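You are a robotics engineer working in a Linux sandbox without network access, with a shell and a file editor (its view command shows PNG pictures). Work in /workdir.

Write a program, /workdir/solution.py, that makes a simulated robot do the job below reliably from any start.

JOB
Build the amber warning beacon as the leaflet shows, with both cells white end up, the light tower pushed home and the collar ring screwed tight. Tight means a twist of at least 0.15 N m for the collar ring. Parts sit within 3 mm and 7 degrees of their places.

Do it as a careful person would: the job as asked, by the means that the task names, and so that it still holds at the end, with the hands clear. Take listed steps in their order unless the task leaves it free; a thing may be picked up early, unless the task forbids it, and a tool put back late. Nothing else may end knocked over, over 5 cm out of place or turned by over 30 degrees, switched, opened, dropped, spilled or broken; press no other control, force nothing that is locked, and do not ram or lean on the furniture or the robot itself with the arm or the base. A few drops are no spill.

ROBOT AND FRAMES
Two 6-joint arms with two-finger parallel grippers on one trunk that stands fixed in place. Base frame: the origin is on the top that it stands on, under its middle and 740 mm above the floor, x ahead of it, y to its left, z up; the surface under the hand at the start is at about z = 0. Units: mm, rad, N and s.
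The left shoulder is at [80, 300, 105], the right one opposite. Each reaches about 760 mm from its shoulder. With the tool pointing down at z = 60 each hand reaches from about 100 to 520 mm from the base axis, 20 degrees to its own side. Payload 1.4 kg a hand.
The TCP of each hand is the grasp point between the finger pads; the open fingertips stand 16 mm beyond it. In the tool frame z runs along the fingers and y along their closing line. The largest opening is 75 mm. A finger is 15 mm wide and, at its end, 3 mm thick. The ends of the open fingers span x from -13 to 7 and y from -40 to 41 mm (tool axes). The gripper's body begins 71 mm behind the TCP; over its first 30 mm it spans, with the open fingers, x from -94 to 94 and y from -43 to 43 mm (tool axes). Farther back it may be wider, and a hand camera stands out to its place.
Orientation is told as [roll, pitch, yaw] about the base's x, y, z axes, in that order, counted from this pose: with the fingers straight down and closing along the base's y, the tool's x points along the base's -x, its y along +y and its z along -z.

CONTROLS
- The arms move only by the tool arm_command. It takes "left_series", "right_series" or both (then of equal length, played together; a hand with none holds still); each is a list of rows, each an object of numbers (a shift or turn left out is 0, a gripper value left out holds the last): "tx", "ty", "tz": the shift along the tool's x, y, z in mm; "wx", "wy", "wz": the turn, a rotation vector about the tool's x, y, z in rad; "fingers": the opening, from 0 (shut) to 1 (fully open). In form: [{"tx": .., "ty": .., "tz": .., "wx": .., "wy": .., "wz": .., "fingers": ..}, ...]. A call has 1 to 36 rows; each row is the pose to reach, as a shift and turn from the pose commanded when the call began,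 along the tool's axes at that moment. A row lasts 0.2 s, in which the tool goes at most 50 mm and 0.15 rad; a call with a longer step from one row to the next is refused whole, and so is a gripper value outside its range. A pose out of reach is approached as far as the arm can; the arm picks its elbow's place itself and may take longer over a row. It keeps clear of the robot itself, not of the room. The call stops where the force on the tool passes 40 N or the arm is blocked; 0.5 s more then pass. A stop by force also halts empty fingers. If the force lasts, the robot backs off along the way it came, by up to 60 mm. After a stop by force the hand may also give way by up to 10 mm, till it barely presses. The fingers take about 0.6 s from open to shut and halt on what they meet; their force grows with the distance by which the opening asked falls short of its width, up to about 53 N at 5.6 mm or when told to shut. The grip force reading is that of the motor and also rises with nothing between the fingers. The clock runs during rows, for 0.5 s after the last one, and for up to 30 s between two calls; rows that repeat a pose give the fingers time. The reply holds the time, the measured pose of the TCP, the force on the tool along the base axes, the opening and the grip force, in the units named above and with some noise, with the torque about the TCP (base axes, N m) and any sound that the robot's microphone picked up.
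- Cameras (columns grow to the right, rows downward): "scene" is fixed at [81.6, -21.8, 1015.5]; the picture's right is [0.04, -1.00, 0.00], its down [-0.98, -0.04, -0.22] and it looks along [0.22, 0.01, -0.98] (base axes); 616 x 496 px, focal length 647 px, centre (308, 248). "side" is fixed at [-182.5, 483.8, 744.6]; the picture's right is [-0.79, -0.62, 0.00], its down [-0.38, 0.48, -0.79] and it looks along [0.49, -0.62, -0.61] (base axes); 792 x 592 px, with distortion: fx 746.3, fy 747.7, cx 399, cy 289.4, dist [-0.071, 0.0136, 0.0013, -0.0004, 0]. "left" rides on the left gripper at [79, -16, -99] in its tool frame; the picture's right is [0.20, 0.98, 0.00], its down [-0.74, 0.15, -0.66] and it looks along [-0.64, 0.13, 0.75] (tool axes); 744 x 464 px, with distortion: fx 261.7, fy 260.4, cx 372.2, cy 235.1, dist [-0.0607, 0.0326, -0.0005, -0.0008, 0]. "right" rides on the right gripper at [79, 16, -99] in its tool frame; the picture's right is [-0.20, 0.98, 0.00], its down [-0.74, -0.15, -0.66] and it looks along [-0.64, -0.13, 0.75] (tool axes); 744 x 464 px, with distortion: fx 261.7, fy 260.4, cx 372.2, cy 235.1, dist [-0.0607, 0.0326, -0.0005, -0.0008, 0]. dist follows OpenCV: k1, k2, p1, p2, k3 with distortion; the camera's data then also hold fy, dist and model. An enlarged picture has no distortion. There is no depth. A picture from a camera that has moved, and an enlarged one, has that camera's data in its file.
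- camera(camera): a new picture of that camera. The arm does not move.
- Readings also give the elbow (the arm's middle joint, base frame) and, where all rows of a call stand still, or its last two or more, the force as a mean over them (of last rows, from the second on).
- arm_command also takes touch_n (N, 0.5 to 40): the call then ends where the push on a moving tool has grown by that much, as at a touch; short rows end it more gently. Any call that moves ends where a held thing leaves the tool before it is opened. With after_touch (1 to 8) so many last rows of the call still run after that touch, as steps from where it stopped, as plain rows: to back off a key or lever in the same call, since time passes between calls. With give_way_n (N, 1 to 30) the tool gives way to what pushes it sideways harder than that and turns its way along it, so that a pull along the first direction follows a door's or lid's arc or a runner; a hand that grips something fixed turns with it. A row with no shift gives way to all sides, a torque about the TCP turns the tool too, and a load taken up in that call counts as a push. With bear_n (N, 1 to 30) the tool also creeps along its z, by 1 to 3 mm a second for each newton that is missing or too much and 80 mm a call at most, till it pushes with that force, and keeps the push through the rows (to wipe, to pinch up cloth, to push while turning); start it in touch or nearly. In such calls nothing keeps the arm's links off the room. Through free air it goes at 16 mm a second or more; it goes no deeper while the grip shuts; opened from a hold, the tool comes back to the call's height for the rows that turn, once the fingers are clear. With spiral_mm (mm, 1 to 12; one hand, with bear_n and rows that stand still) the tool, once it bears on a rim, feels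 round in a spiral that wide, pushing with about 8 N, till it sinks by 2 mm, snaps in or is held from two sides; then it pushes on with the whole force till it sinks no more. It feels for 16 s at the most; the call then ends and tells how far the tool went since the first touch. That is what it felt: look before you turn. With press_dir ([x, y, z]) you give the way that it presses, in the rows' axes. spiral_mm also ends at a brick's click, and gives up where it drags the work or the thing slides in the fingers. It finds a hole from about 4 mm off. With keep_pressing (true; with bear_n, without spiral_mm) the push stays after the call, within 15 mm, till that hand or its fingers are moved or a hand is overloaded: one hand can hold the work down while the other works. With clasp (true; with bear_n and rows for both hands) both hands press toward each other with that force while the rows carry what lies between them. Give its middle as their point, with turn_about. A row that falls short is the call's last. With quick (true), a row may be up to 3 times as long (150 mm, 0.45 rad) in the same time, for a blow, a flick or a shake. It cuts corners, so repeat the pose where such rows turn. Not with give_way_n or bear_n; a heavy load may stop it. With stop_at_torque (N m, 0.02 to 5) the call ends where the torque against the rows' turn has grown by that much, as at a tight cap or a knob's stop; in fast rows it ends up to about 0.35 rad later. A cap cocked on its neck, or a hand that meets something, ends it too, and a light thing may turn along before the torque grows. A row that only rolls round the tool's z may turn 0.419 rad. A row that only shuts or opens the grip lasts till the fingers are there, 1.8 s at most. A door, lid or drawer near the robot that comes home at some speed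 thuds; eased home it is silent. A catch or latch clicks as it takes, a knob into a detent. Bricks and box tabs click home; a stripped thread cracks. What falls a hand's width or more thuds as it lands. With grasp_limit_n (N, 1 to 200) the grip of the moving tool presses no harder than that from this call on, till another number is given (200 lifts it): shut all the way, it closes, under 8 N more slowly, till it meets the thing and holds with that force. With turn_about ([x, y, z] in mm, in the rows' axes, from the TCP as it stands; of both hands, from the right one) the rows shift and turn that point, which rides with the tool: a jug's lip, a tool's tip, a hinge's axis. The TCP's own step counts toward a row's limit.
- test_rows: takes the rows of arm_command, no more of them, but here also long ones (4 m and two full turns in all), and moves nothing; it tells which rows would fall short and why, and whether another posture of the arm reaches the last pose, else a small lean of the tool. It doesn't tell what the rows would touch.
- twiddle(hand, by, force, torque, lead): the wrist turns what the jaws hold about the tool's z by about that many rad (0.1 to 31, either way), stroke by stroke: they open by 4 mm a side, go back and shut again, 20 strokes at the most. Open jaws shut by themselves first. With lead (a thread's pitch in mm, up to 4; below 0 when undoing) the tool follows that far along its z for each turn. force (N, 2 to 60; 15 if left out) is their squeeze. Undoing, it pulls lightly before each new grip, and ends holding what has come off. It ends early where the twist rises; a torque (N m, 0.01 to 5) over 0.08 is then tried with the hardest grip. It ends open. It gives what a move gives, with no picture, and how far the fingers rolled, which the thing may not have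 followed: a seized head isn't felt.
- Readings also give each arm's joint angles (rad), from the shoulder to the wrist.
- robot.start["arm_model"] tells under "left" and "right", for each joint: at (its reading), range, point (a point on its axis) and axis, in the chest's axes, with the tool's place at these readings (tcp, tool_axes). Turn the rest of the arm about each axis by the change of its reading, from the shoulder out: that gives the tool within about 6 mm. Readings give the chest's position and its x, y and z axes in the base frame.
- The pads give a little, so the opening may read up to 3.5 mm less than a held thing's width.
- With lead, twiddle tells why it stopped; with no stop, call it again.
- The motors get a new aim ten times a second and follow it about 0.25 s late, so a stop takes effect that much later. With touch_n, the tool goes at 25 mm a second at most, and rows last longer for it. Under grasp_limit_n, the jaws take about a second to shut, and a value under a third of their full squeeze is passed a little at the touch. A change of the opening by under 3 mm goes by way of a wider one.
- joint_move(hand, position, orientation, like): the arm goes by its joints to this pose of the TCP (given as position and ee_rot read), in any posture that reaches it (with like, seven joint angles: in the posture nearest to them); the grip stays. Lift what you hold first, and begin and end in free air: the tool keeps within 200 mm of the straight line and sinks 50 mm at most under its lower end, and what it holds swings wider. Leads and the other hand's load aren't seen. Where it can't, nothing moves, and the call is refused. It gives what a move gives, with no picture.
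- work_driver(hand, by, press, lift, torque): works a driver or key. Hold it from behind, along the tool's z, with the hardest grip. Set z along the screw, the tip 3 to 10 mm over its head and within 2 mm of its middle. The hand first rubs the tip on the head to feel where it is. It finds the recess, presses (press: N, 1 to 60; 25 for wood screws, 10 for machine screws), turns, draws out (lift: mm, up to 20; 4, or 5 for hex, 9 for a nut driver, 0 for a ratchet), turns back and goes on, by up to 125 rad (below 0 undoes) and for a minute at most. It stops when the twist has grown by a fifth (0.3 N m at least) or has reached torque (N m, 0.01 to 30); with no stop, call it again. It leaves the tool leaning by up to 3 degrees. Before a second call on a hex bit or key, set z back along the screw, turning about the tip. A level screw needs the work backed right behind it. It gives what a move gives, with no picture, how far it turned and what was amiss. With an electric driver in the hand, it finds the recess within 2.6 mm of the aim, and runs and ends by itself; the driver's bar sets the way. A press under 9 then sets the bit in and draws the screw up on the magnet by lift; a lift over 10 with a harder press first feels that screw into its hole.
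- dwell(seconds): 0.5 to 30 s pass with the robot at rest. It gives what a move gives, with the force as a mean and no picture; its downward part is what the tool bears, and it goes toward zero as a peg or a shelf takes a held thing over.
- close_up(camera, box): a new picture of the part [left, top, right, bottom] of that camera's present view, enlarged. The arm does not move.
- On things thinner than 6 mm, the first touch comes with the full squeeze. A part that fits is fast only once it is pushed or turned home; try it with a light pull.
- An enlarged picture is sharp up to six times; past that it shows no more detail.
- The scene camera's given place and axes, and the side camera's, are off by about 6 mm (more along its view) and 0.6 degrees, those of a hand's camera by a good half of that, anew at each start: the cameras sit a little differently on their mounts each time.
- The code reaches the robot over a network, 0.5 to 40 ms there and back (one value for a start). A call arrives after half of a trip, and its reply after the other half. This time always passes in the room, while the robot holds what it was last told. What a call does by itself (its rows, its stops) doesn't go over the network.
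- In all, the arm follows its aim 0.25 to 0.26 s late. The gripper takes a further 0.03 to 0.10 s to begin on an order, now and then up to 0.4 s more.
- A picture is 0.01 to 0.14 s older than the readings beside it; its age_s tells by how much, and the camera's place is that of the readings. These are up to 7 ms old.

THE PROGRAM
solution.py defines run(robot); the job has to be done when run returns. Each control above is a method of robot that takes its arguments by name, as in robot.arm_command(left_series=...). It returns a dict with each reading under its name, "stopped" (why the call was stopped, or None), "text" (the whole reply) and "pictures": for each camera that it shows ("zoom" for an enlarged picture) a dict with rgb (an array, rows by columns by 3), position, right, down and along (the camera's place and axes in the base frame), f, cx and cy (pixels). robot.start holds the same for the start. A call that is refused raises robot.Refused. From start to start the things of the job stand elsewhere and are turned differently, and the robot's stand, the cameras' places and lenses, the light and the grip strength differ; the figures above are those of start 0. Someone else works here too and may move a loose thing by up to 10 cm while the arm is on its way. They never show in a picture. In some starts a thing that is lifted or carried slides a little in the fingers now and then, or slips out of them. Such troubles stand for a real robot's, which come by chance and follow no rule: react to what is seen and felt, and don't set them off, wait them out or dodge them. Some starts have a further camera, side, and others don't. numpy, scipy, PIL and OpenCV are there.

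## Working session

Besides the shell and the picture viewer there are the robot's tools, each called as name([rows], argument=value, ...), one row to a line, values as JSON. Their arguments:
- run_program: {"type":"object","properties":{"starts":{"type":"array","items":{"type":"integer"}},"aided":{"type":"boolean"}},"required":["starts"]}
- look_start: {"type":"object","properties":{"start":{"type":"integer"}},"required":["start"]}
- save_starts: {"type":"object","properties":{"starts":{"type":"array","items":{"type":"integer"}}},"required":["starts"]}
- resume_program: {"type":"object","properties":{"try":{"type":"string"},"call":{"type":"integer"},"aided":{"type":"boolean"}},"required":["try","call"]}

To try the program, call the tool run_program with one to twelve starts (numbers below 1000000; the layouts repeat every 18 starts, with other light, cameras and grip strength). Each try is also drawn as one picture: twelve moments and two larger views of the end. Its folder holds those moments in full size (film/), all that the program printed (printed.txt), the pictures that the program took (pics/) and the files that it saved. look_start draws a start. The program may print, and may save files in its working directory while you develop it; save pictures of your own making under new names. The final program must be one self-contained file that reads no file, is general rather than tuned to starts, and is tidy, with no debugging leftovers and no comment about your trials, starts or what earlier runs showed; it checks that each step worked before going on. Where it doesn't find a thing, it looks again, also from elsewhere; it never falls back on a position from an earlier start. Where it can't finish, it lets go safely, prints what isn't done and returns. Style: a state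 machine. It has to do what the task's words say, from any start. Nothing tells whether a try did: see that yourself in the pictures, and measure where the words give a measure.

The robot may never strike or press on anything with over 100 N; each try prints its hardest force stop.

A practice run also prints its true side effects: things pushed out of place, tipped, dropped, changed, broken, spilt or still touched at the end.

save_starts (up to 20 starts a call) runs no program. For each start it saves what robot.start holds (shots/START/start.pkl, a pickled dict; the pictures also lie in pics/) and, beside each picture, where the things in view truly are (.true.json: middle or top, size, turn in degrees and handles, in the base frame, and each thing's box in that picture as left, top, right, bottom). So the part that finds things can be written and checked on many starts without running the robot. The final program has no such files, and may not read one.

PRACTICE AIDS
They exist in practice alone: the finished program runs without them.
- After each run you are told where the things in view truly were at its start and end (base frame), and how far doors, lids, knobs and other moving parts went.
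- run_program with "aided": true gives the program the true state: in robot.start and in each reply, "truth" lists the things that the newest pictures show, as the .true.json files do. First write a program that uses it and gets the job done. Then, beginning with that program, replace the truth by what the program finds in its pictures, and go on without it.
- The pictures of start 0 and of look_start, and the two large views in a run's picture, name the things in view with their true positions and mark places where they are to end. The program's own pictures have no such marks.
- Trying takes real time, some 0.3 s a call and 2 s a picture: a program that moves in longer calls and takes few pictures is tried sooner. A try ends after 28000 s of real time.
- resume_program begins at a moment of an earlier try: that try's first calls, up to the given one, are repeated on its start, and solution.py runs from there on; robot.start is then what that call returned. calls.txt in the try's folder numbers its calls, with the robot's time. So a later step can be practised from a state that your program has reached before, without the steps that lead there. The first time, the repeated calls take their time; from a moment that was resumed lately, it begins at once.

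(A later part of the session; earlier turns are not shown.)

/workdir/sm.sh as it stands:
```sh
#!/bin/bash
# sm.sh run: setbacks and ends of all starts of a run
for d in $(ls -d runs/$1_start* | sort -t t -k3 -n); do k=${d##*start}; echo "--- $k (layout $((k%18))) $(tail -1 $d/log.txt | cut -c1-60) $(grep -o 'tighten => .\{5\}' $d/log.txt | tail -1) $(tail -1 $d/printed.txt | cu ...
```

run_program(starts=[206,207,208,209,210,211,212,213,214,215,216,217])

```text
start 206: the program ran to its end; ended at 682 s after 492 calls; force stops 0; side effects: none; picture: runs/065_start206/film.png
truly, at the start (base frame, mm): beacon base middle [322.0, -202.0, 37.0], turned -96.0 degrees; blue cell middle [422.0, -50.0, 14.0], turned 58.0 degrees; blue cell middle [158.0, -158.0, 14.0], turned -119.0 degrees; round flasher board middle [138.0, -212.0, 6.0], turned 114.0 degrees; seal ring middle [285.0, -30.0, 27.0], turned 86.0 degrees; amber lens middle [330.0, -328.0, 31.0], turned -13.0 degrees; light tower middle [238.0, -151.0, 7.0], turned -151.0 degrees; collar ring middle [147.0, -47.0, 10.0], turned 50.0 degrees; flasher board middle [416.0, 264.0, 21.0], turned -90.0 degrees; flasher board middle [372.0, 264.0, 21.0], turned -90.0 degrees; red lens middle [388.0, 360.0, 22.0], turned -94.0 degrees; parts holder middle [393.0, 240.0, 10.0], turned -90.0 degrees; flasher board middle [416.0, 216.0, 21.0], turned -90.0 degrees; flasher board middle [372.0, 216.0, 21.0], turned -90.0 degrees; speaker middle [273.0, 240.0, 9.0], turned 90.0 degrees; light bar base middle [273.0, 405.0, 16.0], turned -90.0 degrees
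truly, at the end (base frame, mm): beacon base middle [318.0, -207.0, 37.0], turned -164.0 degrees; blue cell middle [327.0, -204.0, 52.0], turned 18.0 degrees; blue cell middle [309.0, -210.0, 52.0], turned 133.0 degrees; round flasher board middle [319.0, -207.0, 72.0], turned 16.0 degrees; seal ring middle [318.0, -207.0, 48.0], turned 37.0 degrees; amber lens middle [318.0, -207.0, 81.0], turned -15.0 degrees; light tower middle [319.0, -207.0, 86.0], turned 16.0 degrees; collar ring middle [318.0, -207.0, 46.0], turned 12.0 degrees; light bar base middle [273.0, 405.0, 16.0], turned -90.0 degrees; parts holder middle [323.0, -32.0, 15.0], turned -94.0 degrees; speaker middle [273.0, 240.0, 9.0], turned 90.0 degrees; red lens middle [388.0, 360.0, 22.0], turned -94.0 degrees; flasher board middle [372.0, 264.0, 21.0], turned -90.0 degrees; flasher board middle [372.0, 216.0, 21.0], turned -90.0 degrees; flasher board middle [416.0, 264.0, 21.0], turned -90.0 degrees; parts holder middle [393.0, 240.0, 10.0], turned -90.0 degrees
fetch: the right arm did not get there: it fell short
fetch: the collar does not lie as was thought
The beacon is built.

start 207: the program ran to its end; ended at 612 s after 469 calls; force stops 0; side effects: none; picture: runs/065_start207/film.png
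truly, at the start (base frame, mm): beacon base middle [317.0, -138.0, 37.0], turned -111.0 degrees; blue cell middle [264.0, 166.0, 14.0], turned 144.0 degrees; blue cell middle [341.0, -36.0, 14.0], turned 137.0 degrees; round flasher board middle [438.0, -81.0, 6.0], turned 163.0 degrees; seal ring middle [278.0, 51.0, 27.0], turned 86.0 degrees; amber lens middle [133.0, -66.0, 31.0], turned -124.0 degrees; light tower middle [177.0, 40.0, 7.0], turned -35.0 degrees; collar ring middle [364.0, -303.0, 10.0], turned 18.0 degrees; flasher board middle [416.0, 314.0, 21.0], turned -90.0 degrees; flasher board middle [372.0, 314.0, 21.0], turned -90.0 degrees; flasher board middle [416.0, 266.0, 21.0], turned -90.0 degrees; flasher board middle [372.0, 266.0, 21.0], turned -90.0 degrees; parts holder middle [393.0, 290.0, 10.0], turned -90.0 degrees; red lens middle [388.0, 410.0, 22.0], turned -94.0 degrees; speaker middle [273.0, 290.0, 9.0], turned 90.0 degrees; light bar base middle [273.0, 455.0, 16.0], turned -90.0 degrees
truly, at the end (base frame, mm): beacon base middle [319.0, -140.0, 37.0], turned -138.0 degrees; blue cell middle [312.0, -147.0, 52.0], turned 57.0 degrees; round flasher board middle [320.0, -141.0, 72.0], turned 42.0 degrees; seal ring middle [320.0, -140.0, 48.0], turned 96.0 degrees; amber lens middle [319.0, -140.0, 81.0], turned 164.0 degrees; light tower middle [320.0, -140.0, 86.0], turned 42.0 degrees; collar ring middle [319.0, -140.0, 46.0], turned 17.0 degrees; light bar base middle [273.0, 455.0, 16.0], turned -90.0 degrees; speaker middle [273.0, 290.0, 9.0], turned 90.0 degrees; flasher board middle [372.0, 314.0, 21.0], turned -90.0 degrees; red lens middle [388.0, 410.0, 22.0], turned -94.0 degrees; parts holder middle [316.0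, 48.0, 15.0], turned -94.0 degrees; flasher board middle [372.0, 266.0, 21.0], turned -90.0 degrees; parts holder middle [393.0, 290.0, 10.0], turned -90.0 degrees; flasher board middle [416.0, 314.0, 21.0], turned -90.0 degrees; flasher board middle [416.0, 266.0, 21.0], turned -90.0 degrees
The beacon is built.

start 208: the program ran to its end; ended at 1085 s after 718 calls; force stops 0; side effects: none; picture: runs/065_start208/film.png
truly, at the start (base frame, mm): beacon base middle [203.0, -420.0, 37.0], turned 20.0 degrees; blue cell middle [363.0, -70.0, 14.0], turned -124.0 degrees; blue cell middle [228.0, -169.0, 14.0], turned -173.0 degrees; round flasher board middle [380.0, -324.0, 6.0], turned 123.0 degrees; seal ring middle [304.0, -168.0, 27.0], turned 61.0 degrees; amber lens middle [302.0, -306.0, 31.0], turned 14.0 degrees; light tower middle [339.0, -447.0, 7.0], turned -161.0 degrees; collar ring middle [410.0, -428.0, 10.0], turned -65.0 degrees; red lens middle [388.0, 260.0, 22.0], turned -94.0 degrees; light bar base middle [273.0, 305.0, 16.0], turned -90.0 degrees; flasher board middle [416.0, 164.0, 21.0], turned -90.0 degrees; flasher board middle [372.0, 164.0, 21.0], turned -90.0 degrees; parts holder middle [338.0, -187.0, 15.0], turned -119.0 degrees; parts holder middle [393.0, 140.0, 10.0], turned -90.0 degrees; flasher board middle [416.0, 116.0, 21.0], turned -90.0 degrees; flasher board middle [372.0, 116.0, 21.0], turned -90.0 degrees
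truly, at the end (base frame, mm): beacon base middle [235.0, -404.0, 37.0], turned -88.0 degrees; seal ring middle [235.0, -404.0, 48.0], turned -51.0 degrees; amber lens middle [235.0, -403.0, 81.0], turned -104.0 degrees; collar ring middle [235.0, -404.0, 46.0], turned 156.0 degrees; light bar base middle [273.0, 305.0, 16.0], turned -90.0 degrees; parts holder middle [337.0, -187.0, 15.0], turned -119.0 degrees; red lens middle [388.0, 260.0, 22.0], turned -94.0 degrees; speaker middle [273.0, 140.0, 9.0], turned 90.0 degrees; flasher board middle [372.0, 116.0, 21.0], turned -90.0 degrees; flasher board middle [372.0, 164.0, 21.0], turned -90.0 degrees; flasher board middle [416.0, 116.0, 21.0], turned -90.0 degrees; flasher board middle [416.0, 164.0, 21.0], turned -90.0 degrees; parts holder middle [393.0, 140.0, 10.0], turned -90.0 degrees; leaflet middle [604.0, -159.0, 133.0], turned -85.0 degrees; leaflet middle [617.0, 305.0, 133.0], turned -90.0 degrees
measure: the collar is not where it was expected
fetch: the tower is not where it was expected
unseat: the seal has not come off its boss
right: the collar is not where it was expected
right: the collar is not where it was expected
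right: the collar is not where it was expected
measure: the collar is not where it was expected
measure: the collar is not where it was expected
fetch: the fingers are not round the collar
The beacon is built.

start 209: the program ran to its end; ended at 912 s after 592 calls; force stops 0; side effects: none; picture: runs/065_start209/film.png
truly, at the start (base frame, mm): beacon base middle [189.0, 53.0, 37.0], turned -11.0 degrees; blue cell middle [436.0, 44.0, 8.0], turned -112.0 degrees; blue cell middle [233.0, -125.0, 14.0], turned -174.0 degrees; round flasher board middle [169.0, -106.0, 6.0], turned -167.0 degrees; seal ring middle [299.0, 57.0, 27.0], turned 69.0 degrees; amber lens middle [446.0, -80.0, 31.0], turned 43.0 degrees; light tower middle [349.0, -134.0, 7.0], turned -100.0 degrees; collar ring middle [340.0, -247.0, 10.0], turned -135.0 degrees; flasher board middle [416.0, 314.0, 21.0], turned -90.0 degrees; flasher board middle [372.0, 314.0, 21.0], turned -90.0 degrees; flasher board middle [416.0, 266.0, 21.0], turned -90.0 degrees; flasher board middle [372.0, 266.0, 21.0], turned -90.0 degrees; parts holder middle [393.0, 290.0, 10.0], turned -90.0 degrees; red lens middle [388.0, 410.0, 22.0], turned -94.0 degrees; speaker middle [273.0, 290.0, 9.0], turned 90.0 degrees; light bar base middle [273.0, 455.0, 16.0], turned -90.0 degrees
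truly, at the end (base frame, mm): beacon base middle [283.0, -90.0, 37.0], turned 42.0 degrees; blue cell middle [290.0, -84.0, 52.0], turned 59.0 degrees; round flasher board middle [284.0, -90.0, 72.0], turned 43.0 degrees; amber lens middle [283.0, -90.0, 81.0], turned 19.0 degrees; collar ring middle [283.0, -90.0, 46.0], turned 141.0 degrees; light bar base middle [273.0, 455.0, 16.0], turned -90.0 degrees; speaker middle [273.0, 290.0, 9.0], turned 90.0 degrees; flasher board middle [372.0, 314.0, 21.0], turned -90.0 degrees; red lens middle [388.0, 410.0, 22.0], turned -94.0 degrees; flasher board middle [372.0, 266.0, 21.0], turned -90.0 degrees; parts holder middle [393.0, 290.0, 10.0], turned -90.0 degrees; flasher board middle [416.0, 314.0, 21.0], turned -90.0 degrees; flasher board middle [416.0, 266.0, 21.0], turned -90.0 degrees; parts holder middle [334.0, 44.0, 15.0], turned -111.0 degrees; leaflet middle [617.0, 455.0, 133.0], turned -90.0 degrees
measure: the tower is not where it was expected
site: the right arm did not get there: stopped in row 8 (right hand): the held thing left the tool; the commanded pose is now the measured one
fetch: the left hand did not get there: it fell short
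fetch: the left hand did not get there: it fell short
fit: the collar cannot be brought over its seat as it is held
The beacon is built.

start 210: the program ran to its end; ended at 757 s after 548 calls; force stops 0; side effects: none; picture: runs/065_start210/film.png
truly, at the start (base frame, mm): beacon base middle [117.0, -79.0, 37.0], turned 169.0 degrees; blue cell middle [458.0, 19.0, 14.0], turned 76.0 degrees; blue cell middle [446.0, -56.0, 14.0], turned -100.0 degrees; round flasher board middle [414.0, -193.0, 6.0], turned -147.0 degrees; seal ring middle [301.0, -13.0, 27.0], turned 58.0 degrees; amber lens middle [339.0, -240.0, 31.0], turned 75.0 degrees; light tower middle [304.0, -339.0, 7.0], turned 45.0 degrees; collar ring middle [209.0, -226.0, 10.0], turned -74.0 degrees; red lens middle [388.0, 310.0, 22.0], turned -94.0 degrees; flasher board middle [416.0, 214.0, 21.0], turned -90.0 degrees; flasher board middle [372.0, 214.0, 21.0], turned -90.0 degrees; parts holder middle [393.0, 190.0, 10.0], turned -90.0 degrees; flasher board middle [416.0, 166.0, 21.0], turned -90.0 degrees; flasher board middle [372.0, 166.0, 21.0], turned -90.0 degrees; light bar base middle [273.0, 355.0, 16.0], turned -90.0 degrees; speaker middle [273.0, 190.0, 9.0], turned 90.0 degrees
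truly, at the end (base frame, mm): beacon base middle [245.0, -142.0, 37.0], turned 174.0 degrees; blue cell middle [236.0, -141.0, 52.0], turned 63.0 degrees; blue cell middle [254.0, -143.0, 52.0], turned -24.0 degrees; seal ring middle [245.0, -141.0, 48.0], turned 36.0 degrees; amber lens middle [245.0, -142.0, 81.0], turned 82.0 degrees; light tower middle [245.0, -142.0, 86.0], turned 174.0 degrees; collar ring middle [245.0, -142.0, 46.0], turned -13.0 degrees; light bar base middle [273.0, 355.0, 16.0], turned -90.0 degrees; red lens middle [388.0, 310.0, 22.0], turned -94.0 degrees; speaker middle [273.0, 190.0, 9.0], turned 90.0 degrees; flasher board middle [372.0, 214.0, 21.0], turned -90.0 degrees; flasher board middle [416.0, 214.0, 21.0], turned -90.0 degrees; flasher board middle [372.0, 166.0, 21.0], turned -90.0 degrees; parts holder middle [393.0, 190.0, 10.0], turned -90.0 degrees; parts holder middle [333.0, -33.0, 15.0], turned -122.0 degrees; flasher board middle [416.0, 166.0, 21.0], turned -90.0 degrees
The beacon is built.

start 211: the program ran to its end; ended at 692 s after 495 calls; force stops 0; side effects: none; picture: runs/065_start211/film.png
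truly, at the start (base frame, mm): beacon base middle [246.0, -72.0, 37.0], turned -15.0 degrees; blue cell middle [241.0, 163.0, 14.0], turned -128.0 degrees; blue cell middle [70.0, 50.0, 14.0], turned -46.0 degrees; round flasher board middle [349.0, -51.0, 6.0], turned -165.0 degrees; seal ring middle [219.0, 54.0, 27.0], turned 93.0 degrees; amber lens middle [94.0, -39.0, 31.0], turned 94.0 degrees; light tower middle [152.0, -189.0, 7.0], turned 21.0 degrees; collar ring middle [268.0, -207.0, 10.0], turned 127.0 degrees; flasher board middle [316.0, 314.0, 21.0], turned -90.0 degrees; flasher board middle [316.0, 266.0, 21.0], turned -90.0 degrees; parts holder middle [293.0, 290.0, 10.0], turned -90.0 degrees; flasher board middle [272.0, 314.0, 21.0], turned -90.0 degrees; flasher board middle [272.0, 266.0, 21.0], turned -90.0 degrees; red lens middle [288.0, 410.0, 22.0], turned -94.0 degrees; leaflet middle [517.0, 455.0, 133.0], turned -90.0 degrees; leaflet middle [517.0, -118.0, 133.0], turned -90.0 degrees
truly, at the end (base frame, mm): beacon base middle [233.0, -134.0, 37.0], turned -44.0 degrees; blue cell middle [226.0, -128.0, 52.0], turned 142.0 degrees; blue cell middle [239.0, -140.0, 52.0], turned -105.0 degrees; round flasher board middle [233.0, -134.0, 72.0], turned 136.0 degrees; seal ring middle [233.0, -134.0, 48.0], turned -30.0 degrees; amber lens middle [233.0, -134.0, 81.0], turned 35.0 degrees; light tower middle [233.0, -134.0, 86.0], turned 136.0 degrees; collar ring middle [233.0, -134.0, 46.0], turned 116.0 degrees; red lens middle [288.0, 410.0, 22.0], turned -94.0 degrees; flasher board middle [272.0, 314.0, 21.0], turned -90.0 degrees; light bar base middle [173.0, 455.0, 16.0], turned -90.0 degrees; speaker middle [173.0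, 290.0, 9.0], turned 90.0 degrees; flasher board middle [316.0, 314.0, 21.0], turned -90.0 degrees; flasher board middle [272.0, 266.0, 21.0], turned -90.0 degrees; parts holder middle [293.0, 290.0, 10.0], turned -90.0 degrees; flasher board middle [316.0, 266.0, 21.0], turned -90.0 degrees
fetch: the cell is not where it was expected
measure: the cell is not where it was expected
fit: the cell does not go in
fetch: the right arm did not get there: it fell short
The beacon is built.

start 212: the program ran to its end; ended at 700 s after 509 calls; force stops 0; side effects: none; picture: runs/065_start212/film.png
truly, at the start (base frame, mm): beacon base middle [180.0, -46.0, 37.0], turned -17.0 degrees; blue cell middle [241.0, 136.0, 14.0], turned -138.0 degrees; blue cell middle [112.0, -105.0, 14.0], turned 39.0 degrees; round flasher board middle [274.0, -252.0, 6.0], turned 29.0 degrees; seal ring middle [295.0, 59.0, 27.0], turned 86.0 degrees; amber lens middle [285.0, -97.0, 31.0], turned 45.0 degrees; light tower middle [211.0, -145.0, 7.0], turned 119.0 degrees; collar ring middle [302.0, -324.0, 10.0], turned 94.0 degrees; flasher board middle [416.0, 314.0, 21.0], turned -90.0 degrees; flasher board middle [416.0, 266.0, 21.0], turned -90.0 degrees; flasher board middle [372.0, 314.0, 21.0], turned -90.0 degrees; flasher board middle [372.0, 266.0, 21.0], turned -90.0 degrees; parts holder middle [393.0, 290.0, 10.0], turned -90.0 degrees; red lens middle [388.0, 410.0, 22.0], turned -94.0 degrees; speaker middle [273.0, 290.0, 9.0], turned 90.0 degrees; leaflet middle [528.0, -152.0, 133.0], turned -90.0 degrees
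truly, at the end (base frame, mm): beacon base middle [331.0, -188.0, 37.0], turned -34.0 degrees; blue cell middle [324.0, -183.0, 52.0], turned 90.0 degrees; blue cell middle [339.0, -193.0, 52.0], turned -39.0 degrees; round flasher board middle [331.0, -187.0, 72.0], turned 146.0 degrees; seal ring middle [331.0, -188.0, 48.0], turned -66.0 degrees; amber lens middle [331.0, -187.0, 81.0], turned -9.0 degrees; light tower middle [331.0, -187.0, 86.0], turned 146.0 degrees; collar ring middle [331.0, -188.0, 46.0], turned 80.0 degrees; light bar base middle [273.0, 455.0, 16.0], turned -90.0 degrees; speaker middle [273.0, 290.0, 9.0], turned 90.0 degrees; flasher board middle [372.0, 314.0, 21.0], turned -90.0 degrees; red lens middle [388.0, 410.0, 22.0], turned -94.0 degrees; flasher board middle [372.0, 266.0, 21.0], turned -90.0 degrees; parts holder middle [333.0, 56.0, 15.0], turned -94.0 degrees; parts holder middle [393.0, 290.0, 10.0], turned -90.0 degrees; flasher board middle [416.0, 314.0, 21.0], turned -90.0 degrees
The beacon is built.

start 213: the program ran to its end; ended at 710 s after 532 calls; force stops 0; side effects: none; picture: runs/065_start213/film.png
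truly, at the start (base frame, mm): beacon base middle [379.0, -192.0, 37.0], turned -159.0 degrees; blue cell middle [216.0, -198.0, 14.0], turned 101.0 degrees; blue cell middle [406.0, -298.0, 14.0], turned 81.0 degrees; round flasher board middle [228.0, -321.0, 6.0], turned 79.0 degrees; seal ring middle [302.0, -61.0, 27.0], turned 89.0 degrees; amber lens middle [93.0, -119.0, 31.0], turned -28.0 degrees; light tower middle [237.0, -254.0, 7.0], turned -122.0 degrees; collar ring middle [332.0, -364.0, 10.0], turned -103.0 degrees; red lens middle [388.0, 310.0, 22.0], turned -94.0 degrees; flasher board middle [416.0, 214.0, 21.0], turned -90.0 degrees; flasher board middle [372.0, 214.0, 21.0], turned -90.0 degrees; parts holder middle [393.0, 190.0, 10.0], turned -90.0 degrees; flasher board middle [416.0, 166.0, 21.0], turned -90.0 degrees; flasher board middle [372.0, 166.0, 21.0], turned -90.0 degrees; light bar base middle [273.0, 355.0, 16.0], turned -90.0 degrees; speaker middle [273.0, 190.0, 9.0], turned 90.0 degrees
truly, at the end (base frame, mm): beacon base middle [318.0, -237.0, 37.0], turned 140.0 degrees; blue cell middle [311.0, -231.0, 52.0], turned 103.0 degrees; blue cell middle [325.0, -243.0, 52.0], turned 130.0 degrees; round flasher board middle [318.0, -237.0, 72.0], turned 140.0 degrees; seal ring middle [318.0, -236.0, 48.0], turned -70.0 degrees; amber lens middle [318.0, -236.0, 81.0], turned -78.0 degrees; light tower middle [318.0, -237.0, 86.0], turned 140.0 degrees; collar ring middle [318.0, -237.0, 46.0], turned -108.0 degrees; light bar base middle [273.0, 355.0, 16.0], turned -90.0 degrees; parts holder middle [340.0, -62.0, 15.0], turned -91.0 degrees; red lens middle [388.0, 310.0, 22.0], turned -94.0 degrees; speaker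 middle [273.0, 190.0, 9.0], turned 90.0 degrees; flasher board middle [372.0, 214.0, 21.0], turned -90.0 degrees; flasher board middle [416.0, 214.0, 21.0], turned -90.0 degrees; flasher board middle [372.0, 166.0, 21.0], turned -90.0 degrees; parts holder middle [393.0, 190.0, 10.0], turned -90.0 degrees
fetch: the cell is not where it was expected
measure: the cell is not where it was expected
unseat: the seal has not come off its boss
The beacon is built.

start 214: the program ran to its end; ended at 799 s after 595 calls; force stops 0; side effects: none; picture: runs/065_start214/film.png
truly, at the start (base frame, mm): beacon base middle [252.0, -111.0, 37.0], turned -102.0 degrees; blue cell middle [335.0, 82.0, 8.0], turned -8.0 degrees; blue cell middle [340.0, -141.0, 14.0], turned -78.0 degrees; round flasher board middle [250.0, -210.0, 6.0], turned 80.0 degrees; seal ring middle [223.0, 40.0, 27.0], turned 78.0 degrees; amber lens middle [446.0, -78.0, 31.0], turned 156.0 degrees; light tower middle [220.0, -295.0, 7.0], turned -95.0 degrees; collar ring middle [440.0, -202.0, 10.0], turned -113.0 degrees; flasher board middle [416.0, 264.0, 21.0], turned -90.0 degrees; flasher board middle [372.0, 264.0, 21.0], turned -90.0 degrees; red lens middle [388.0, 360.0, 22.0], turned -94.0 degrees; parts holder middle [393.0, 240.0, 10.0], turned -90.0 degrees; flasher board middle [416.0, 216.0, 21.0], turned -90.0 degrees; flasher board middle [372.0, 216.0, 21.0], turned -90.0 degrees; speaker middle [273.0, 240.0, 9.0], turned 90.0 degrees; light bar base middle [273.0, 405.0, 16.0], turned -90.0 degrees
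truly, at the end (base frame, mm): beacon base middle [252.0, -116.0, 37.0], turned -130.0 degrees; blue cell middle [258.0, -109.0, 52.0], turned 76.0 degrees; blue cell middle [246.0, -123.0, 52.0], turned -132.0 degrees; round flasher board middle [252.0, -116.0, 72.0], turned 49.0 degrees; seal ring middle [252.0, -117.0, 48.0], turned 50.0 degrees; amber lens middle [252.0, -117.0, 81.0], turned 162.0 degrees; light tower middle [252.0, -116.0, 86.0], turned 49.0 degrees; collar ring middle [252.0, -116.0, 46.0], turned -180.0 degrees; light bar base middle [273.0, 405.0, 16.0], turned -90.0 degrees; speaker middle [273.0, 240.0, 9.0], turned 90.0 degrees; red lens middle [388.0, 360.0, 22.0], turned -94.0 degrees; flasher board middle [372.0, 264.0, 21.0], turned -90.0 degrees; flasher board middle [372.0, 216.0, 21.0], turned -90.0 degrees; flasher board middle [416.0, 264.0, 21.0], turned -90.0 degrees; parts holder middle [393.0, 240.0, 10.0], turned -90.0 degrees; flasher board middle [416.0, 216.0, 21.0], turned -90.0 degrees
fit: the cell does not go in
The beacon is built.

start 215: the program ran to its end; ended at 744 s after 576 calls; force stops 0; side effects: none; picture: runs/065_start215/film.png
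truly, at the start (base frame, mm): beacon base middle [159.0, -75.0, 37.0], turned 41.0 degrees; blue cell middle [337.0, 121.0, 14.0], turned -29.0 degrees; blue cell middle [302.0, -81.0, 14.0], turned 11.0 degrees; round flasher board middle [129.0, -171.0, 6.0], turned 140.0 degrees; seal ring middle [178.0, 57.0, 27.0], turned 102.0 degrees; amber lens middle [284.0, -286.0, 31.0], turned -70.0 degrees; light tower middle [378.0, -113.0, 7.0], turned 8.0 degrees; collar ring middle [303.0, -153.0, 10.0], turned 117.0 degrees; flasher board middle [366.0, 314.0, 21.0], turned -90.0 degrees; flasher board middle [366.0, 266.0, 21.0], turned -90.0 degrees; parts holder middle [343.0, 290.0, 10.0], turned -90.0 degrees; flasher board middle [322.0, 314.0, 21.0], turned -90.0 degrees; flasher board middle [322.0, 266.0, 21.0], turned -90.0 degrees; red lens middle [338.0, 410.0, 22.0], turned -94.0 degrees; leaflet middle [547.0, -203.0, 133.0], turned -89.0 degrees; speaker middle [223.0, 290.0, 9.0], turned 90.0 degrees
truly, at the end (base frame, mm): beacon base middle [162.0, -76.0, 37.0], turned 30.0 degrees; blue cell middle [170.0, -72.0, 52.0], turned -30.0 degrees; blue cell middle [154.0, -81.0, 52.0], turned 67.0 degrees; round flasher board middle [162.0, -76.0, 72.0], turned -150.0 degrees; seal ring middle [162.0, -76.0, 48.0], turned 45.0 degrees; amber lens middle [162.0, -77.0, 81.0], turned -27.0 degrees; light tower middle [162.0, -76.0, 86.0], turned -150.0 degrees; collar ring middle [162.0, -76.0, 46.0], turned 138.0 degrees; light bar base middle [223.0, 455.0, 16.0], turned -90.0 degrees; speaker middle [223.0, 290.0, 9.0], turned 90.0 degrees; red lens middle [338.0, 410.0, 22.0], turned -94.0 degrees; flasher board middle [322.0, 314.0, 21.0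], turned -90.0 degrees; flasher board middle [322.0, 266.0, 21.0], turned -90.0 degrees; flasher board middle [366.0, 314.0, 21.0], turned -90.0 degrees; parts holder middle [343.0, 290.0, 10.0], turned -90.0 degrees; flasher board middle [366.0, 266.0, 21.0], turned -90.0 degrees
unseat: the seal has not come off its boss
unseat: the seal has not come off its boss
The beacon is built.

start 216: the program ran to its end; ended at 577 s after 369 calls; force stops 0; side effects: none; picture: runs/065_start216/film.png
truly, at the start (base frame, mm): beacon base middle [424.0, -110.0, 37.0], turned 5.0 degrees; blue cell middle [445.0, -30.0, 14.0], turned -137.0 degrees; blue cell middle [162.0, -1.0, 14.0], turned 59.0 degrees; round flasher board middle [424.0, 112.0, 6.0], turned -21.0 degrees; seal ring middle [268.0, 46.0, 27.0], turned 92.0 degrees; amber lens middle [313.0, -100.0, 31.0], turned 10.0 degrees; light tower middle [394.0, -206.0, 7.0], turned 144.0 degrees; collar ring middle [260.0, -204.0, 10.0], turned -178.0 degrees; flasher board middle [416.0, 314.0, 21.0], turned -90.0 degrees; flasher board middle [372.0, 314.0, 21.0], turned -90.0 degrees; flasher board middle [416.0, 266.0, 21.0], turned -90.0 degrees; flasher board middle [372.0, 266.0, 21.0], turned -90.0 degrees; parts holder middle [393.0, 290.0, 10.0], turned -90.0 degrees; red lens middle [388.0, 410.0, 22.0], turned -94.0 degrees; speaker middle [273.0, 290.0, 9.0], turned 90.0 degrees; light bar base middle [273.0, 455.0, 16.0], turned -90.0 degrees
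truly, at the end (base frame, mm): beacon base middle [337.0, -177.0, 37.0], turned -8.0 degrees; blue cell middle [328.0, -175.0, 52.0], turned 2.0 degrees; blue cell middle [378.0, -133.0, 8.0], turned 104.0 degrees; round flasher board middle [424.0, 112.0, 6.0], turned -21.0 degrees; seal ring middle [268.0, 46.0, 27.0], turned 92.0 degrees; amber lens middle [313.0, -100.0, 31.0], turned 10.0 degrees; light tower middle [394.0, -206.0, 7.0], turned 144.0 degrees; collar ring middle [260.0, -204.0, 10.0], turned -178.0 degrees; light bar base middle [273.0, 455.0, 16.0], turned -90.0 degrees; speaker middle [273.0, 290.0, 9.0], turned 90.0 degrees; red lens middle [388.0, 410.0, 22.0], turned -94.0 degrees; flasher board middle [372.0, 314.0, 21.0], turned -90.0 degrees; parts holder middle [306.0, 47.0, 15.0], turned -88.0 degrees; flasher board middle [372.0, 266.0, 21.0], turned -90.0 degrees; parts holder middle [393.0, 290.0, 10.0], turned -90.0 degrees; flasher board middle [416.0, 314.0, 21.0], turned -90.0 degrees
fit: the right arm did not get there: stopped in row 10 (right hand): the held thing left the tool; the commanded pose is now the measured one
measure: the cell is not where it was expected
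fit: the cell is not where it was expected
fit: the cell is not where it was expected
fetch: the fingers are not round the cell
fit: the cell is not where it was expected
fit: the cell is not where it was expected
fit: the cell is not where it was expected
Not done: fitting the cell, fitting the board, fitting the tower, fitting the seal, fitting the lens, fitting the collar, tightening the collar

start 217: the program ran to its end; ended at 353 s after 226 calls; force stops 0; side effects: none; picture: runs/065_start217/film.png
truly, at the start (base frame, mm): beacon base middle [350.0, -79.0, 37.0], turned -96.0 degrees; blue cell middle [337.0, 73.0, 14.0], turned 13.0 degrees; blue cell middle [76.0, -56.0, 14.0], turned 52.0 degrees; round flasher board middle [205.0, -156.0, 6.0], turned 84.0 degrees; seal ring middle [187.0, -19.0, 27.0], turned 90.0 degrees; amber lens middle [351.0, -281.0, 31.0], turned 155.0 degrees; light tower middle [138.0, -224.0, 7.0], turned 155.0 degrees; collar ring middle [196.0, -319.0, 10.0], turned -163.0 degrees; flasher board middle [316.0, 264.0, 21.0], turned -90.0 degrees; flasher board middle [316.0, 216.0, 21.0], turned -90.0 degrees; red lens middle [288.0, 360.0, 22.0], turned -94.0 degrees; parts holder middle [293.0, 240.0, 10.0], turned -90.0 degrees; leaflet middle [517.0, 405.0, 133.0], turned -90.0 degrees; flasher board middle [272.0, 264.0, 21.0], turned -90.0 degrees; flasher board middle [272.0, 216.0, 21.0], turned -90.0 degrees; leaflet middle [525.0, -171.0, 133.0], turned -91.0 degrees
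truly, at the end (base frame, mm): beacon base middle [293.0, -181.0, 37.0], turned 178.0 degrees; blue cell middle [302.0, -181.0, 52.0], turned -96.0 degrees; blue cell middle [284.0, -181.0, 52.0], turned 49.0 degrees; round flasher board middle [293.0, -181.0, 72.0], turned 178.0 degrees; seal ring middle [187.0, -19.0, 27.0], turned 90.0 degrees; amber lens middle [282.0, -272.0, 31.0], turned 155.0 degrees; light tower middle [138.0, -224.0, 7.0], turned 155.0 degrees; collar ring middle [196.0, -319.0, 10.0], turned -163.0 degrees; light bar base middle [173.0, 405.0, 16.0], turned -90.0 degrees; red lens middle [288.0, 360.0, 22.0], turned -94.0 degrees; parts holder middle [225.0, -19.0, 15.0], turned -90.0 degrees; flasher board middle [272.0, 264.0, 21.0], turned -90.0 degrees; speaker middle [173.0, 240.0, 9.0], turned 90.0 degrees; flasher board middle [316.0, 264.0, 21.0], turned -90.0 degrees; parts holder middle [293.0, 240.0, 10.0], turned -90.0 degrees; flasher board middle [272.0, 216.0, 21.0], turned -90.0 degrees
measure: the lens is not where it was expected
fetch: the left arm did not get there: it fell short
fetch: the left arm did not get there: it fell short
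fetch: the left arm did not get there: it fell short
fetch: the left arm did not get there: it fell short
fetch: the left arm did not get there: it fell short
fetch: the left arm did not get there: it fell short
Not done: fitting the tower, fitting the seal, fitting the lens, fitting the collar, tightening the collar
```

```bash
cd /workdir && ./sm.sh 065 170 10
```

```text
--- 206 (layout 8) [492 682s] END cpu 234 tighten => 0.349 The beacon is built.
[154 250s]  fetch the right arm did not get there: it fell short | sweep:800 < travel:1174 < surround:2005 < pick:2021
[343 471s]  fetch the collar does not lie as was thought | surround:2009 < pick:2021 < carry_out:2472
--- 207 (layout 9) [469 612s] END cpu 157 tighten => 0.380 The beacon is built.
--- 208 (layout 10) [718 1085s] END cpu 489 tighten => 0.359 The beacon is built.
[107 150s]  measure the collar is not where it was expected | inspect:1989 < measure:2404
[240 319s]  fetch the tower is not where it was expected | pick:2027 < carry_out:2472 < fetch:2449
[299 388s]  unseat the seal has not come off its boss | unseat:2048 < unseat:2436
[454 594s]  right the collar is not where it was expected | must_see:1967 < surround:2007 < pick:2021
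[459 605s]  right the collar is not where it was expected | must_see:1967 < surround:2007 < pick:2021
[465 616s]  right the collar is not where it was expected | must_see:1967 < surround:2007 < pick:2021
[472 632s]  measure the collar is not where it was expected | inspect:1989 < measure:2404
[490 676s]  measure the collar is not where it was expected | inspect:1989 < measure:2404
[551 856s]  fetch the fingers are not round the collar | surround:2017 < pick:2021 < carry_out:2472
--- 209 (layout 11) [592 912s] END cpu 384 tighten => 0.381 The beacon is built.
[41 90s]  measure the tower is not where it was expected | inspect:1989 < measure:2404
[62 150s]  site the right arm did not get there: stopped in row 8 (right hand): the held thing left the tool; the commanded pose is now the measured one | sweep:800 < tra
[156 312s]  fetch the left hand did not get there: it fell short | glide:838 < surround:2012 < pick:2021
[160 317s]  fetch the left hand did not get there: it fell short | glide:838 < surround:2012 < pick:2021
[462 711s]  fit the collar cannot be brought over its seat as it is held | align:2122 < insert:2136
--- 210 (layout 12) [548 757s] END cpu 251 tighten => 0.405 The beacon is built.
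--- 211 (layout 13) [495 692s] END cpu 197 tighten => 0.399 The beacon is built.
[95 172s]  fetch the cell is not where it was expected | must_see:1967 < surround:2007 < pick:2021
[101 181s]  measure the cell is not where it was expected | inspect:1989 < measure:2404
[173 258s]  fit the cell does not go in | enter:2159 < insert:2134
[219 321s]  fetch the right arm did not get there: it fell short | sweep:800 < travel:1174 < surround:2005 < pick:2021
--- 212 (layout 14) [509 700s] END cpu 189 tighten => 0.449 The beacon is built.
--- 213 (layout 15) [532 710s] END cpu 238 tighten => 0.408 The beacon is built.
[68 139s]  fetch the cell is not where it was expected | must_see:1967 < surround:2007 < pick:2021
[74 153s]  measure the cell is not where it was expected | inspect:1989 < measure:2404
[246 346s]  unseat the seal has not come off its boss | unseat:2048 < unseat:2436
--- 214 (layout 16) [595 799s] END cpu 281 tighten => 0.339 The beacon is built.
[191 283s]  fit the cell does not go in | enter:2159 < insert:2134
--- 215 (layout 17) [576 744s] END cpu 204 tighten => 0.368 The beacon is built.
[195 290s]  unseat the seal has not come off its boss | unseat:2048 < unseat:2436
[224 319s]  unseat the seal has not come off its boss | unseat:2048 < unseat:2436
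--- 216 (layout 0) [369 577s] END cpu 251  Not done: fitting the cell, fitting the board, fitting the tower, fitt
[146 252s]  fit the right arm did not get there: stopped in row 10 (right hand): the held thing left the tool; the commanded pose is now the measured one | sweep:800 < tr
[154 267s]  measure the cell is not where it was expected | inspect:1989 < measure:2404
[231 372s]  fit the cell is not where it was expected | must_see:1967 < target:2111 < target:2727 < align:2117
[247 388s]  fit the cell is not where it was expected | must_see:1967 < target:2111 < target:2727 < align:2117
[270 424s]  fetch the fingers are not round the cell | surround:2017 < pick:2021 < carry_out:2472
[300 457s]  fit the cell is not where it was expected | must_see:1967 < target:2111 < target:2727 < enter:2152
[310 473s]  fit the cell is not where it was expected | must_see:1967 < target:2111 < target:2727 < align:2117
[359 554s]  fit the cell is not where it was expected | must_see:1967 < target:2111 < target:2727 < align:2117
--- 217 (layout 1) [226 353s] END cpu 164  Not done: fitting the tower, fitting the seal, fitting the lens, fitti
[64 110s]  measure the lens is not where it was expected | inspect:1989 < measure:2404
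[201 316s]  fetch the left arm did not get there: it fell short | sweep:800 < travel:1174 < visit:1970 < calibrate:1996
[206 321s]  fetch the left arm did not get there: it fell short | sweep:800 < travel:1174 < visit:1970 < calibrate:1996
[211 326s]  fetch the left arm did not get there: it fell short | sweep:800 < travel:1174 < visit:1970 < calibrate:1996
[215 331s]  fetch the left arm did not get there: it fell short | sweep:800 < travel:1174 < visit:1970 < calibrate:1996
[219 336s]  fetch the left arm did not get there: it fell short | sweep:800 < travel:1174 < visit:1970 < calibrate:1996
[223 340s]  fetch the left arm did not get there: it fell short | sweep:800 < travel:1174 < visit:1970 < calibrate:1996
```

```bash
cd /workdir; sl(){ awk -F'[][ ]' -v A=$2 -v B=$3 '$2>=A && $2<=B' runs/065_start$1/log.txt | cut -c1-330; }; sl 217 194 212
```

```text
[194 298s]    arm r 2  F [-0.2, -0.3, -0.6] T [0.0, -0.03, 0.01] w 21.2 0.0  
[194 298s] STATE 194 check
[194 298s] == CHECK board
[194 298s] INSPECT base board
[195 301s]    arm r 10  F [0.2, 1.1, 0.5] T [0.03, 0.01, -0.01] w 74.8 0.2  
[196 301s] look base q 0.77 n 189 moved [ 0.14 -0.23  0.74] [-0.  -0.  -0.5] sd [2.3 2.3 1.5] -> [ 295.7 -180.3    0.7] yaw -3.5 tilt 0.0
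[196 301s] look board q 0.91 n 154 moved [-0.44  0.32 -0.52] [0.  0.  0.1] sd [1. 1. 2.] -> [ 295.2 -179.9   66.2] yaw 176.6 tilt 0.0
[196 301s] STATE 196 fetch
[196 301s] == FETCH tower
[196 301s] DIRECT tower
[196 301s] direct => (inf, None) cpu 0.4
[196 301s] STAGED tower
[196 301s] staged => ('left', [0, -35], 'skew 0', 0.0, '[ 280.  -105.     6.7] yaw -116.3 tilt 90.0') cpu 0.5
[196 301s] CALIBRATE left tower
[197 305s]    arm r 10  F [1.6, -0.3, 1.4] T [-0.02, 0.0, -0.04] w 74.8 0.0  
[198 312s]    arm l 33  F [-0.1, -1.5, -0.2] T [0.01, -0.02, -0.03] w 75.1 0.1  
[198 312s] FIND_FINGERS
[199 312s] find_fingers => (2, '[ 9.49 -1.75 -5.66] [-0.2  0.2  0.1]') cpu 0.5
[200 312s] look tower q 0.82 n 65 moved [-15.15 -22.64  11.69] [0.1 5.2 0.4] sd [21.8 17.8 18.3] -> [ 121.1 -249.2   18.4] yaw 158.9 tilt 92.2
[201 316s]    arm l 11  F [0.7, -0.1, 0.2] T [-0.01, -0.01, -0.01] w 75.1 0.0  left hand out of reach, approached as far as the arm can: row 6 (row 6: the arm would meet the robot's body; short by 5.0 mm and 0.122 rad)
[201 316s] !! SETBACK fetch the left arm did not get there: it fell short | sweep:800 < travel:1174 < visit:1970 < calibrate:1996
[201 316s] == RECOVER tower
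[202 317s]    arm l 4  F [0.6, -1.4, -0.5] T [0.0, -0.02, -0.03] w 75.1 0.1  
[202 317s] STATE 202 fetch
[202 317s] == FETCH tower
[202 317s] DIRECT tower
[202 317s] direct => (inf, None) cpu 0.4
[202 317s] STAGED tower
[202 317s] staged => ('left', [0, -35], 'skew 0', 0.0, '[ 280.  -105.     6.7] yaw -116.1 tilt 90.0') cpu 0.4
[202 317s] CALIBRATE left tower
[203 319s]    arm l 3  F [-1.0, 2.5, -1.1] T [-0.03, -0.03, 0.04] w 75.1 0.1  
[203 319s] FIND_FINGERS
[204 319s] find_fingers => (3, '[ 9.71 -1.83 -5.31] [-0.2 -0.   0.1]') cpu 0.1
[205 319s] look tower q 0.92 n 73 moved [ 1.81 -1.73 -1.21] [-0.7  0.7 -0. ] sd [4.5 5.4 3.2] -> [ 138.1 -228.9    5.5] yaw 154.3 tilt 90.9
[206 321s]    arm l 10  F [0.1, 2.2, -0.3] T [-0.01, 0.01, 0.02] w 75.1 0.1  left hand out of reach, approached as far as the arm can: row 5 (row 5: the arm would meet the robot's body; short by 3.0 mm and 0.105 rad)
[206 321s] !! SETBACK fetch the left arm did not get there: it fell short | sweep:800 < travel:1174 < visit:1970 < calibrate:1996
[206 321s] == RECOVER tower
[207 322s]    arm l 4  F [-1.0, 3.4, 0.4] T [0.0, -0.01, 0.02] w 75.1 0.1  
[207 322s] STATE 207 fetch
[207 322s] == FETCH tower
[207 322s] DIRECT tower
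[207 322s] direct => (inf, None) cpu 0.4
[207 322s] STAGED tower
[207 322s] staged => ('left', [0, -35], 'skew 13', 0.0, '[ 280.  -105.     6.7] yaw -115.4 tilt 90.0') cpu 0.4
[207 322s] CALIBRATE left tower
[208 324s]    arm l 2  F [-0.3, 2.0, -0.9] T [-0.01, -0.03, 0.03] w 75.1 0.1  
[208 324s] FIND_FINGERS
[209 324s] find_fingers => (4, '[ 9.76 -1.79 -5.29] [-0.2 -0.   0.1]') cpu 0.1
[210 324s] look tower q 0.91 n 72 moved [-0.   -0.69 -0.88] [-0.6  0.4  0.5] sd [1.9 2.2 1.8] -> [ 136.5 -228.7    5.8] yaw 155.2 tilt 90.7
[211 326s]    arm l 10  F [0.7, -1.6, 0.5] T [0.0, 0.01, 0.0] w 75.1 0.1  left hand out of reach, approached as far as the arm can: row 4 (row 4: the arm would meet the robot's body; short by 1.0 mm and 0.052 rad)
[211 326s] !! SETBACK fetch the left arm did not get there: it fell short | sweep:800 < travel:1174 < visit:1970 < calibrate:1996
[211 326s] == RECOVER tower
[212 327s]    arm l 3  F [-0.2, -3.2, 0.7] T [0.0, 0.0, 0.02] w 75.1 0.0  
[212 327s] STATE 212 fetch
[212 327s] == FETCH tower
[212 327s] DIRECT tower
[212 327s] direct => (inf, None) cpu 0.4
[212 327s] STAGED tower
[212 327s] staged => ('left', [0, -35], 'skew 13', 0.0, '[ 280.  -105.     6.7] yaw -115.2 tilt 90.0') cpu 0.4
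[212 327s] CALIBRATE left tower
```

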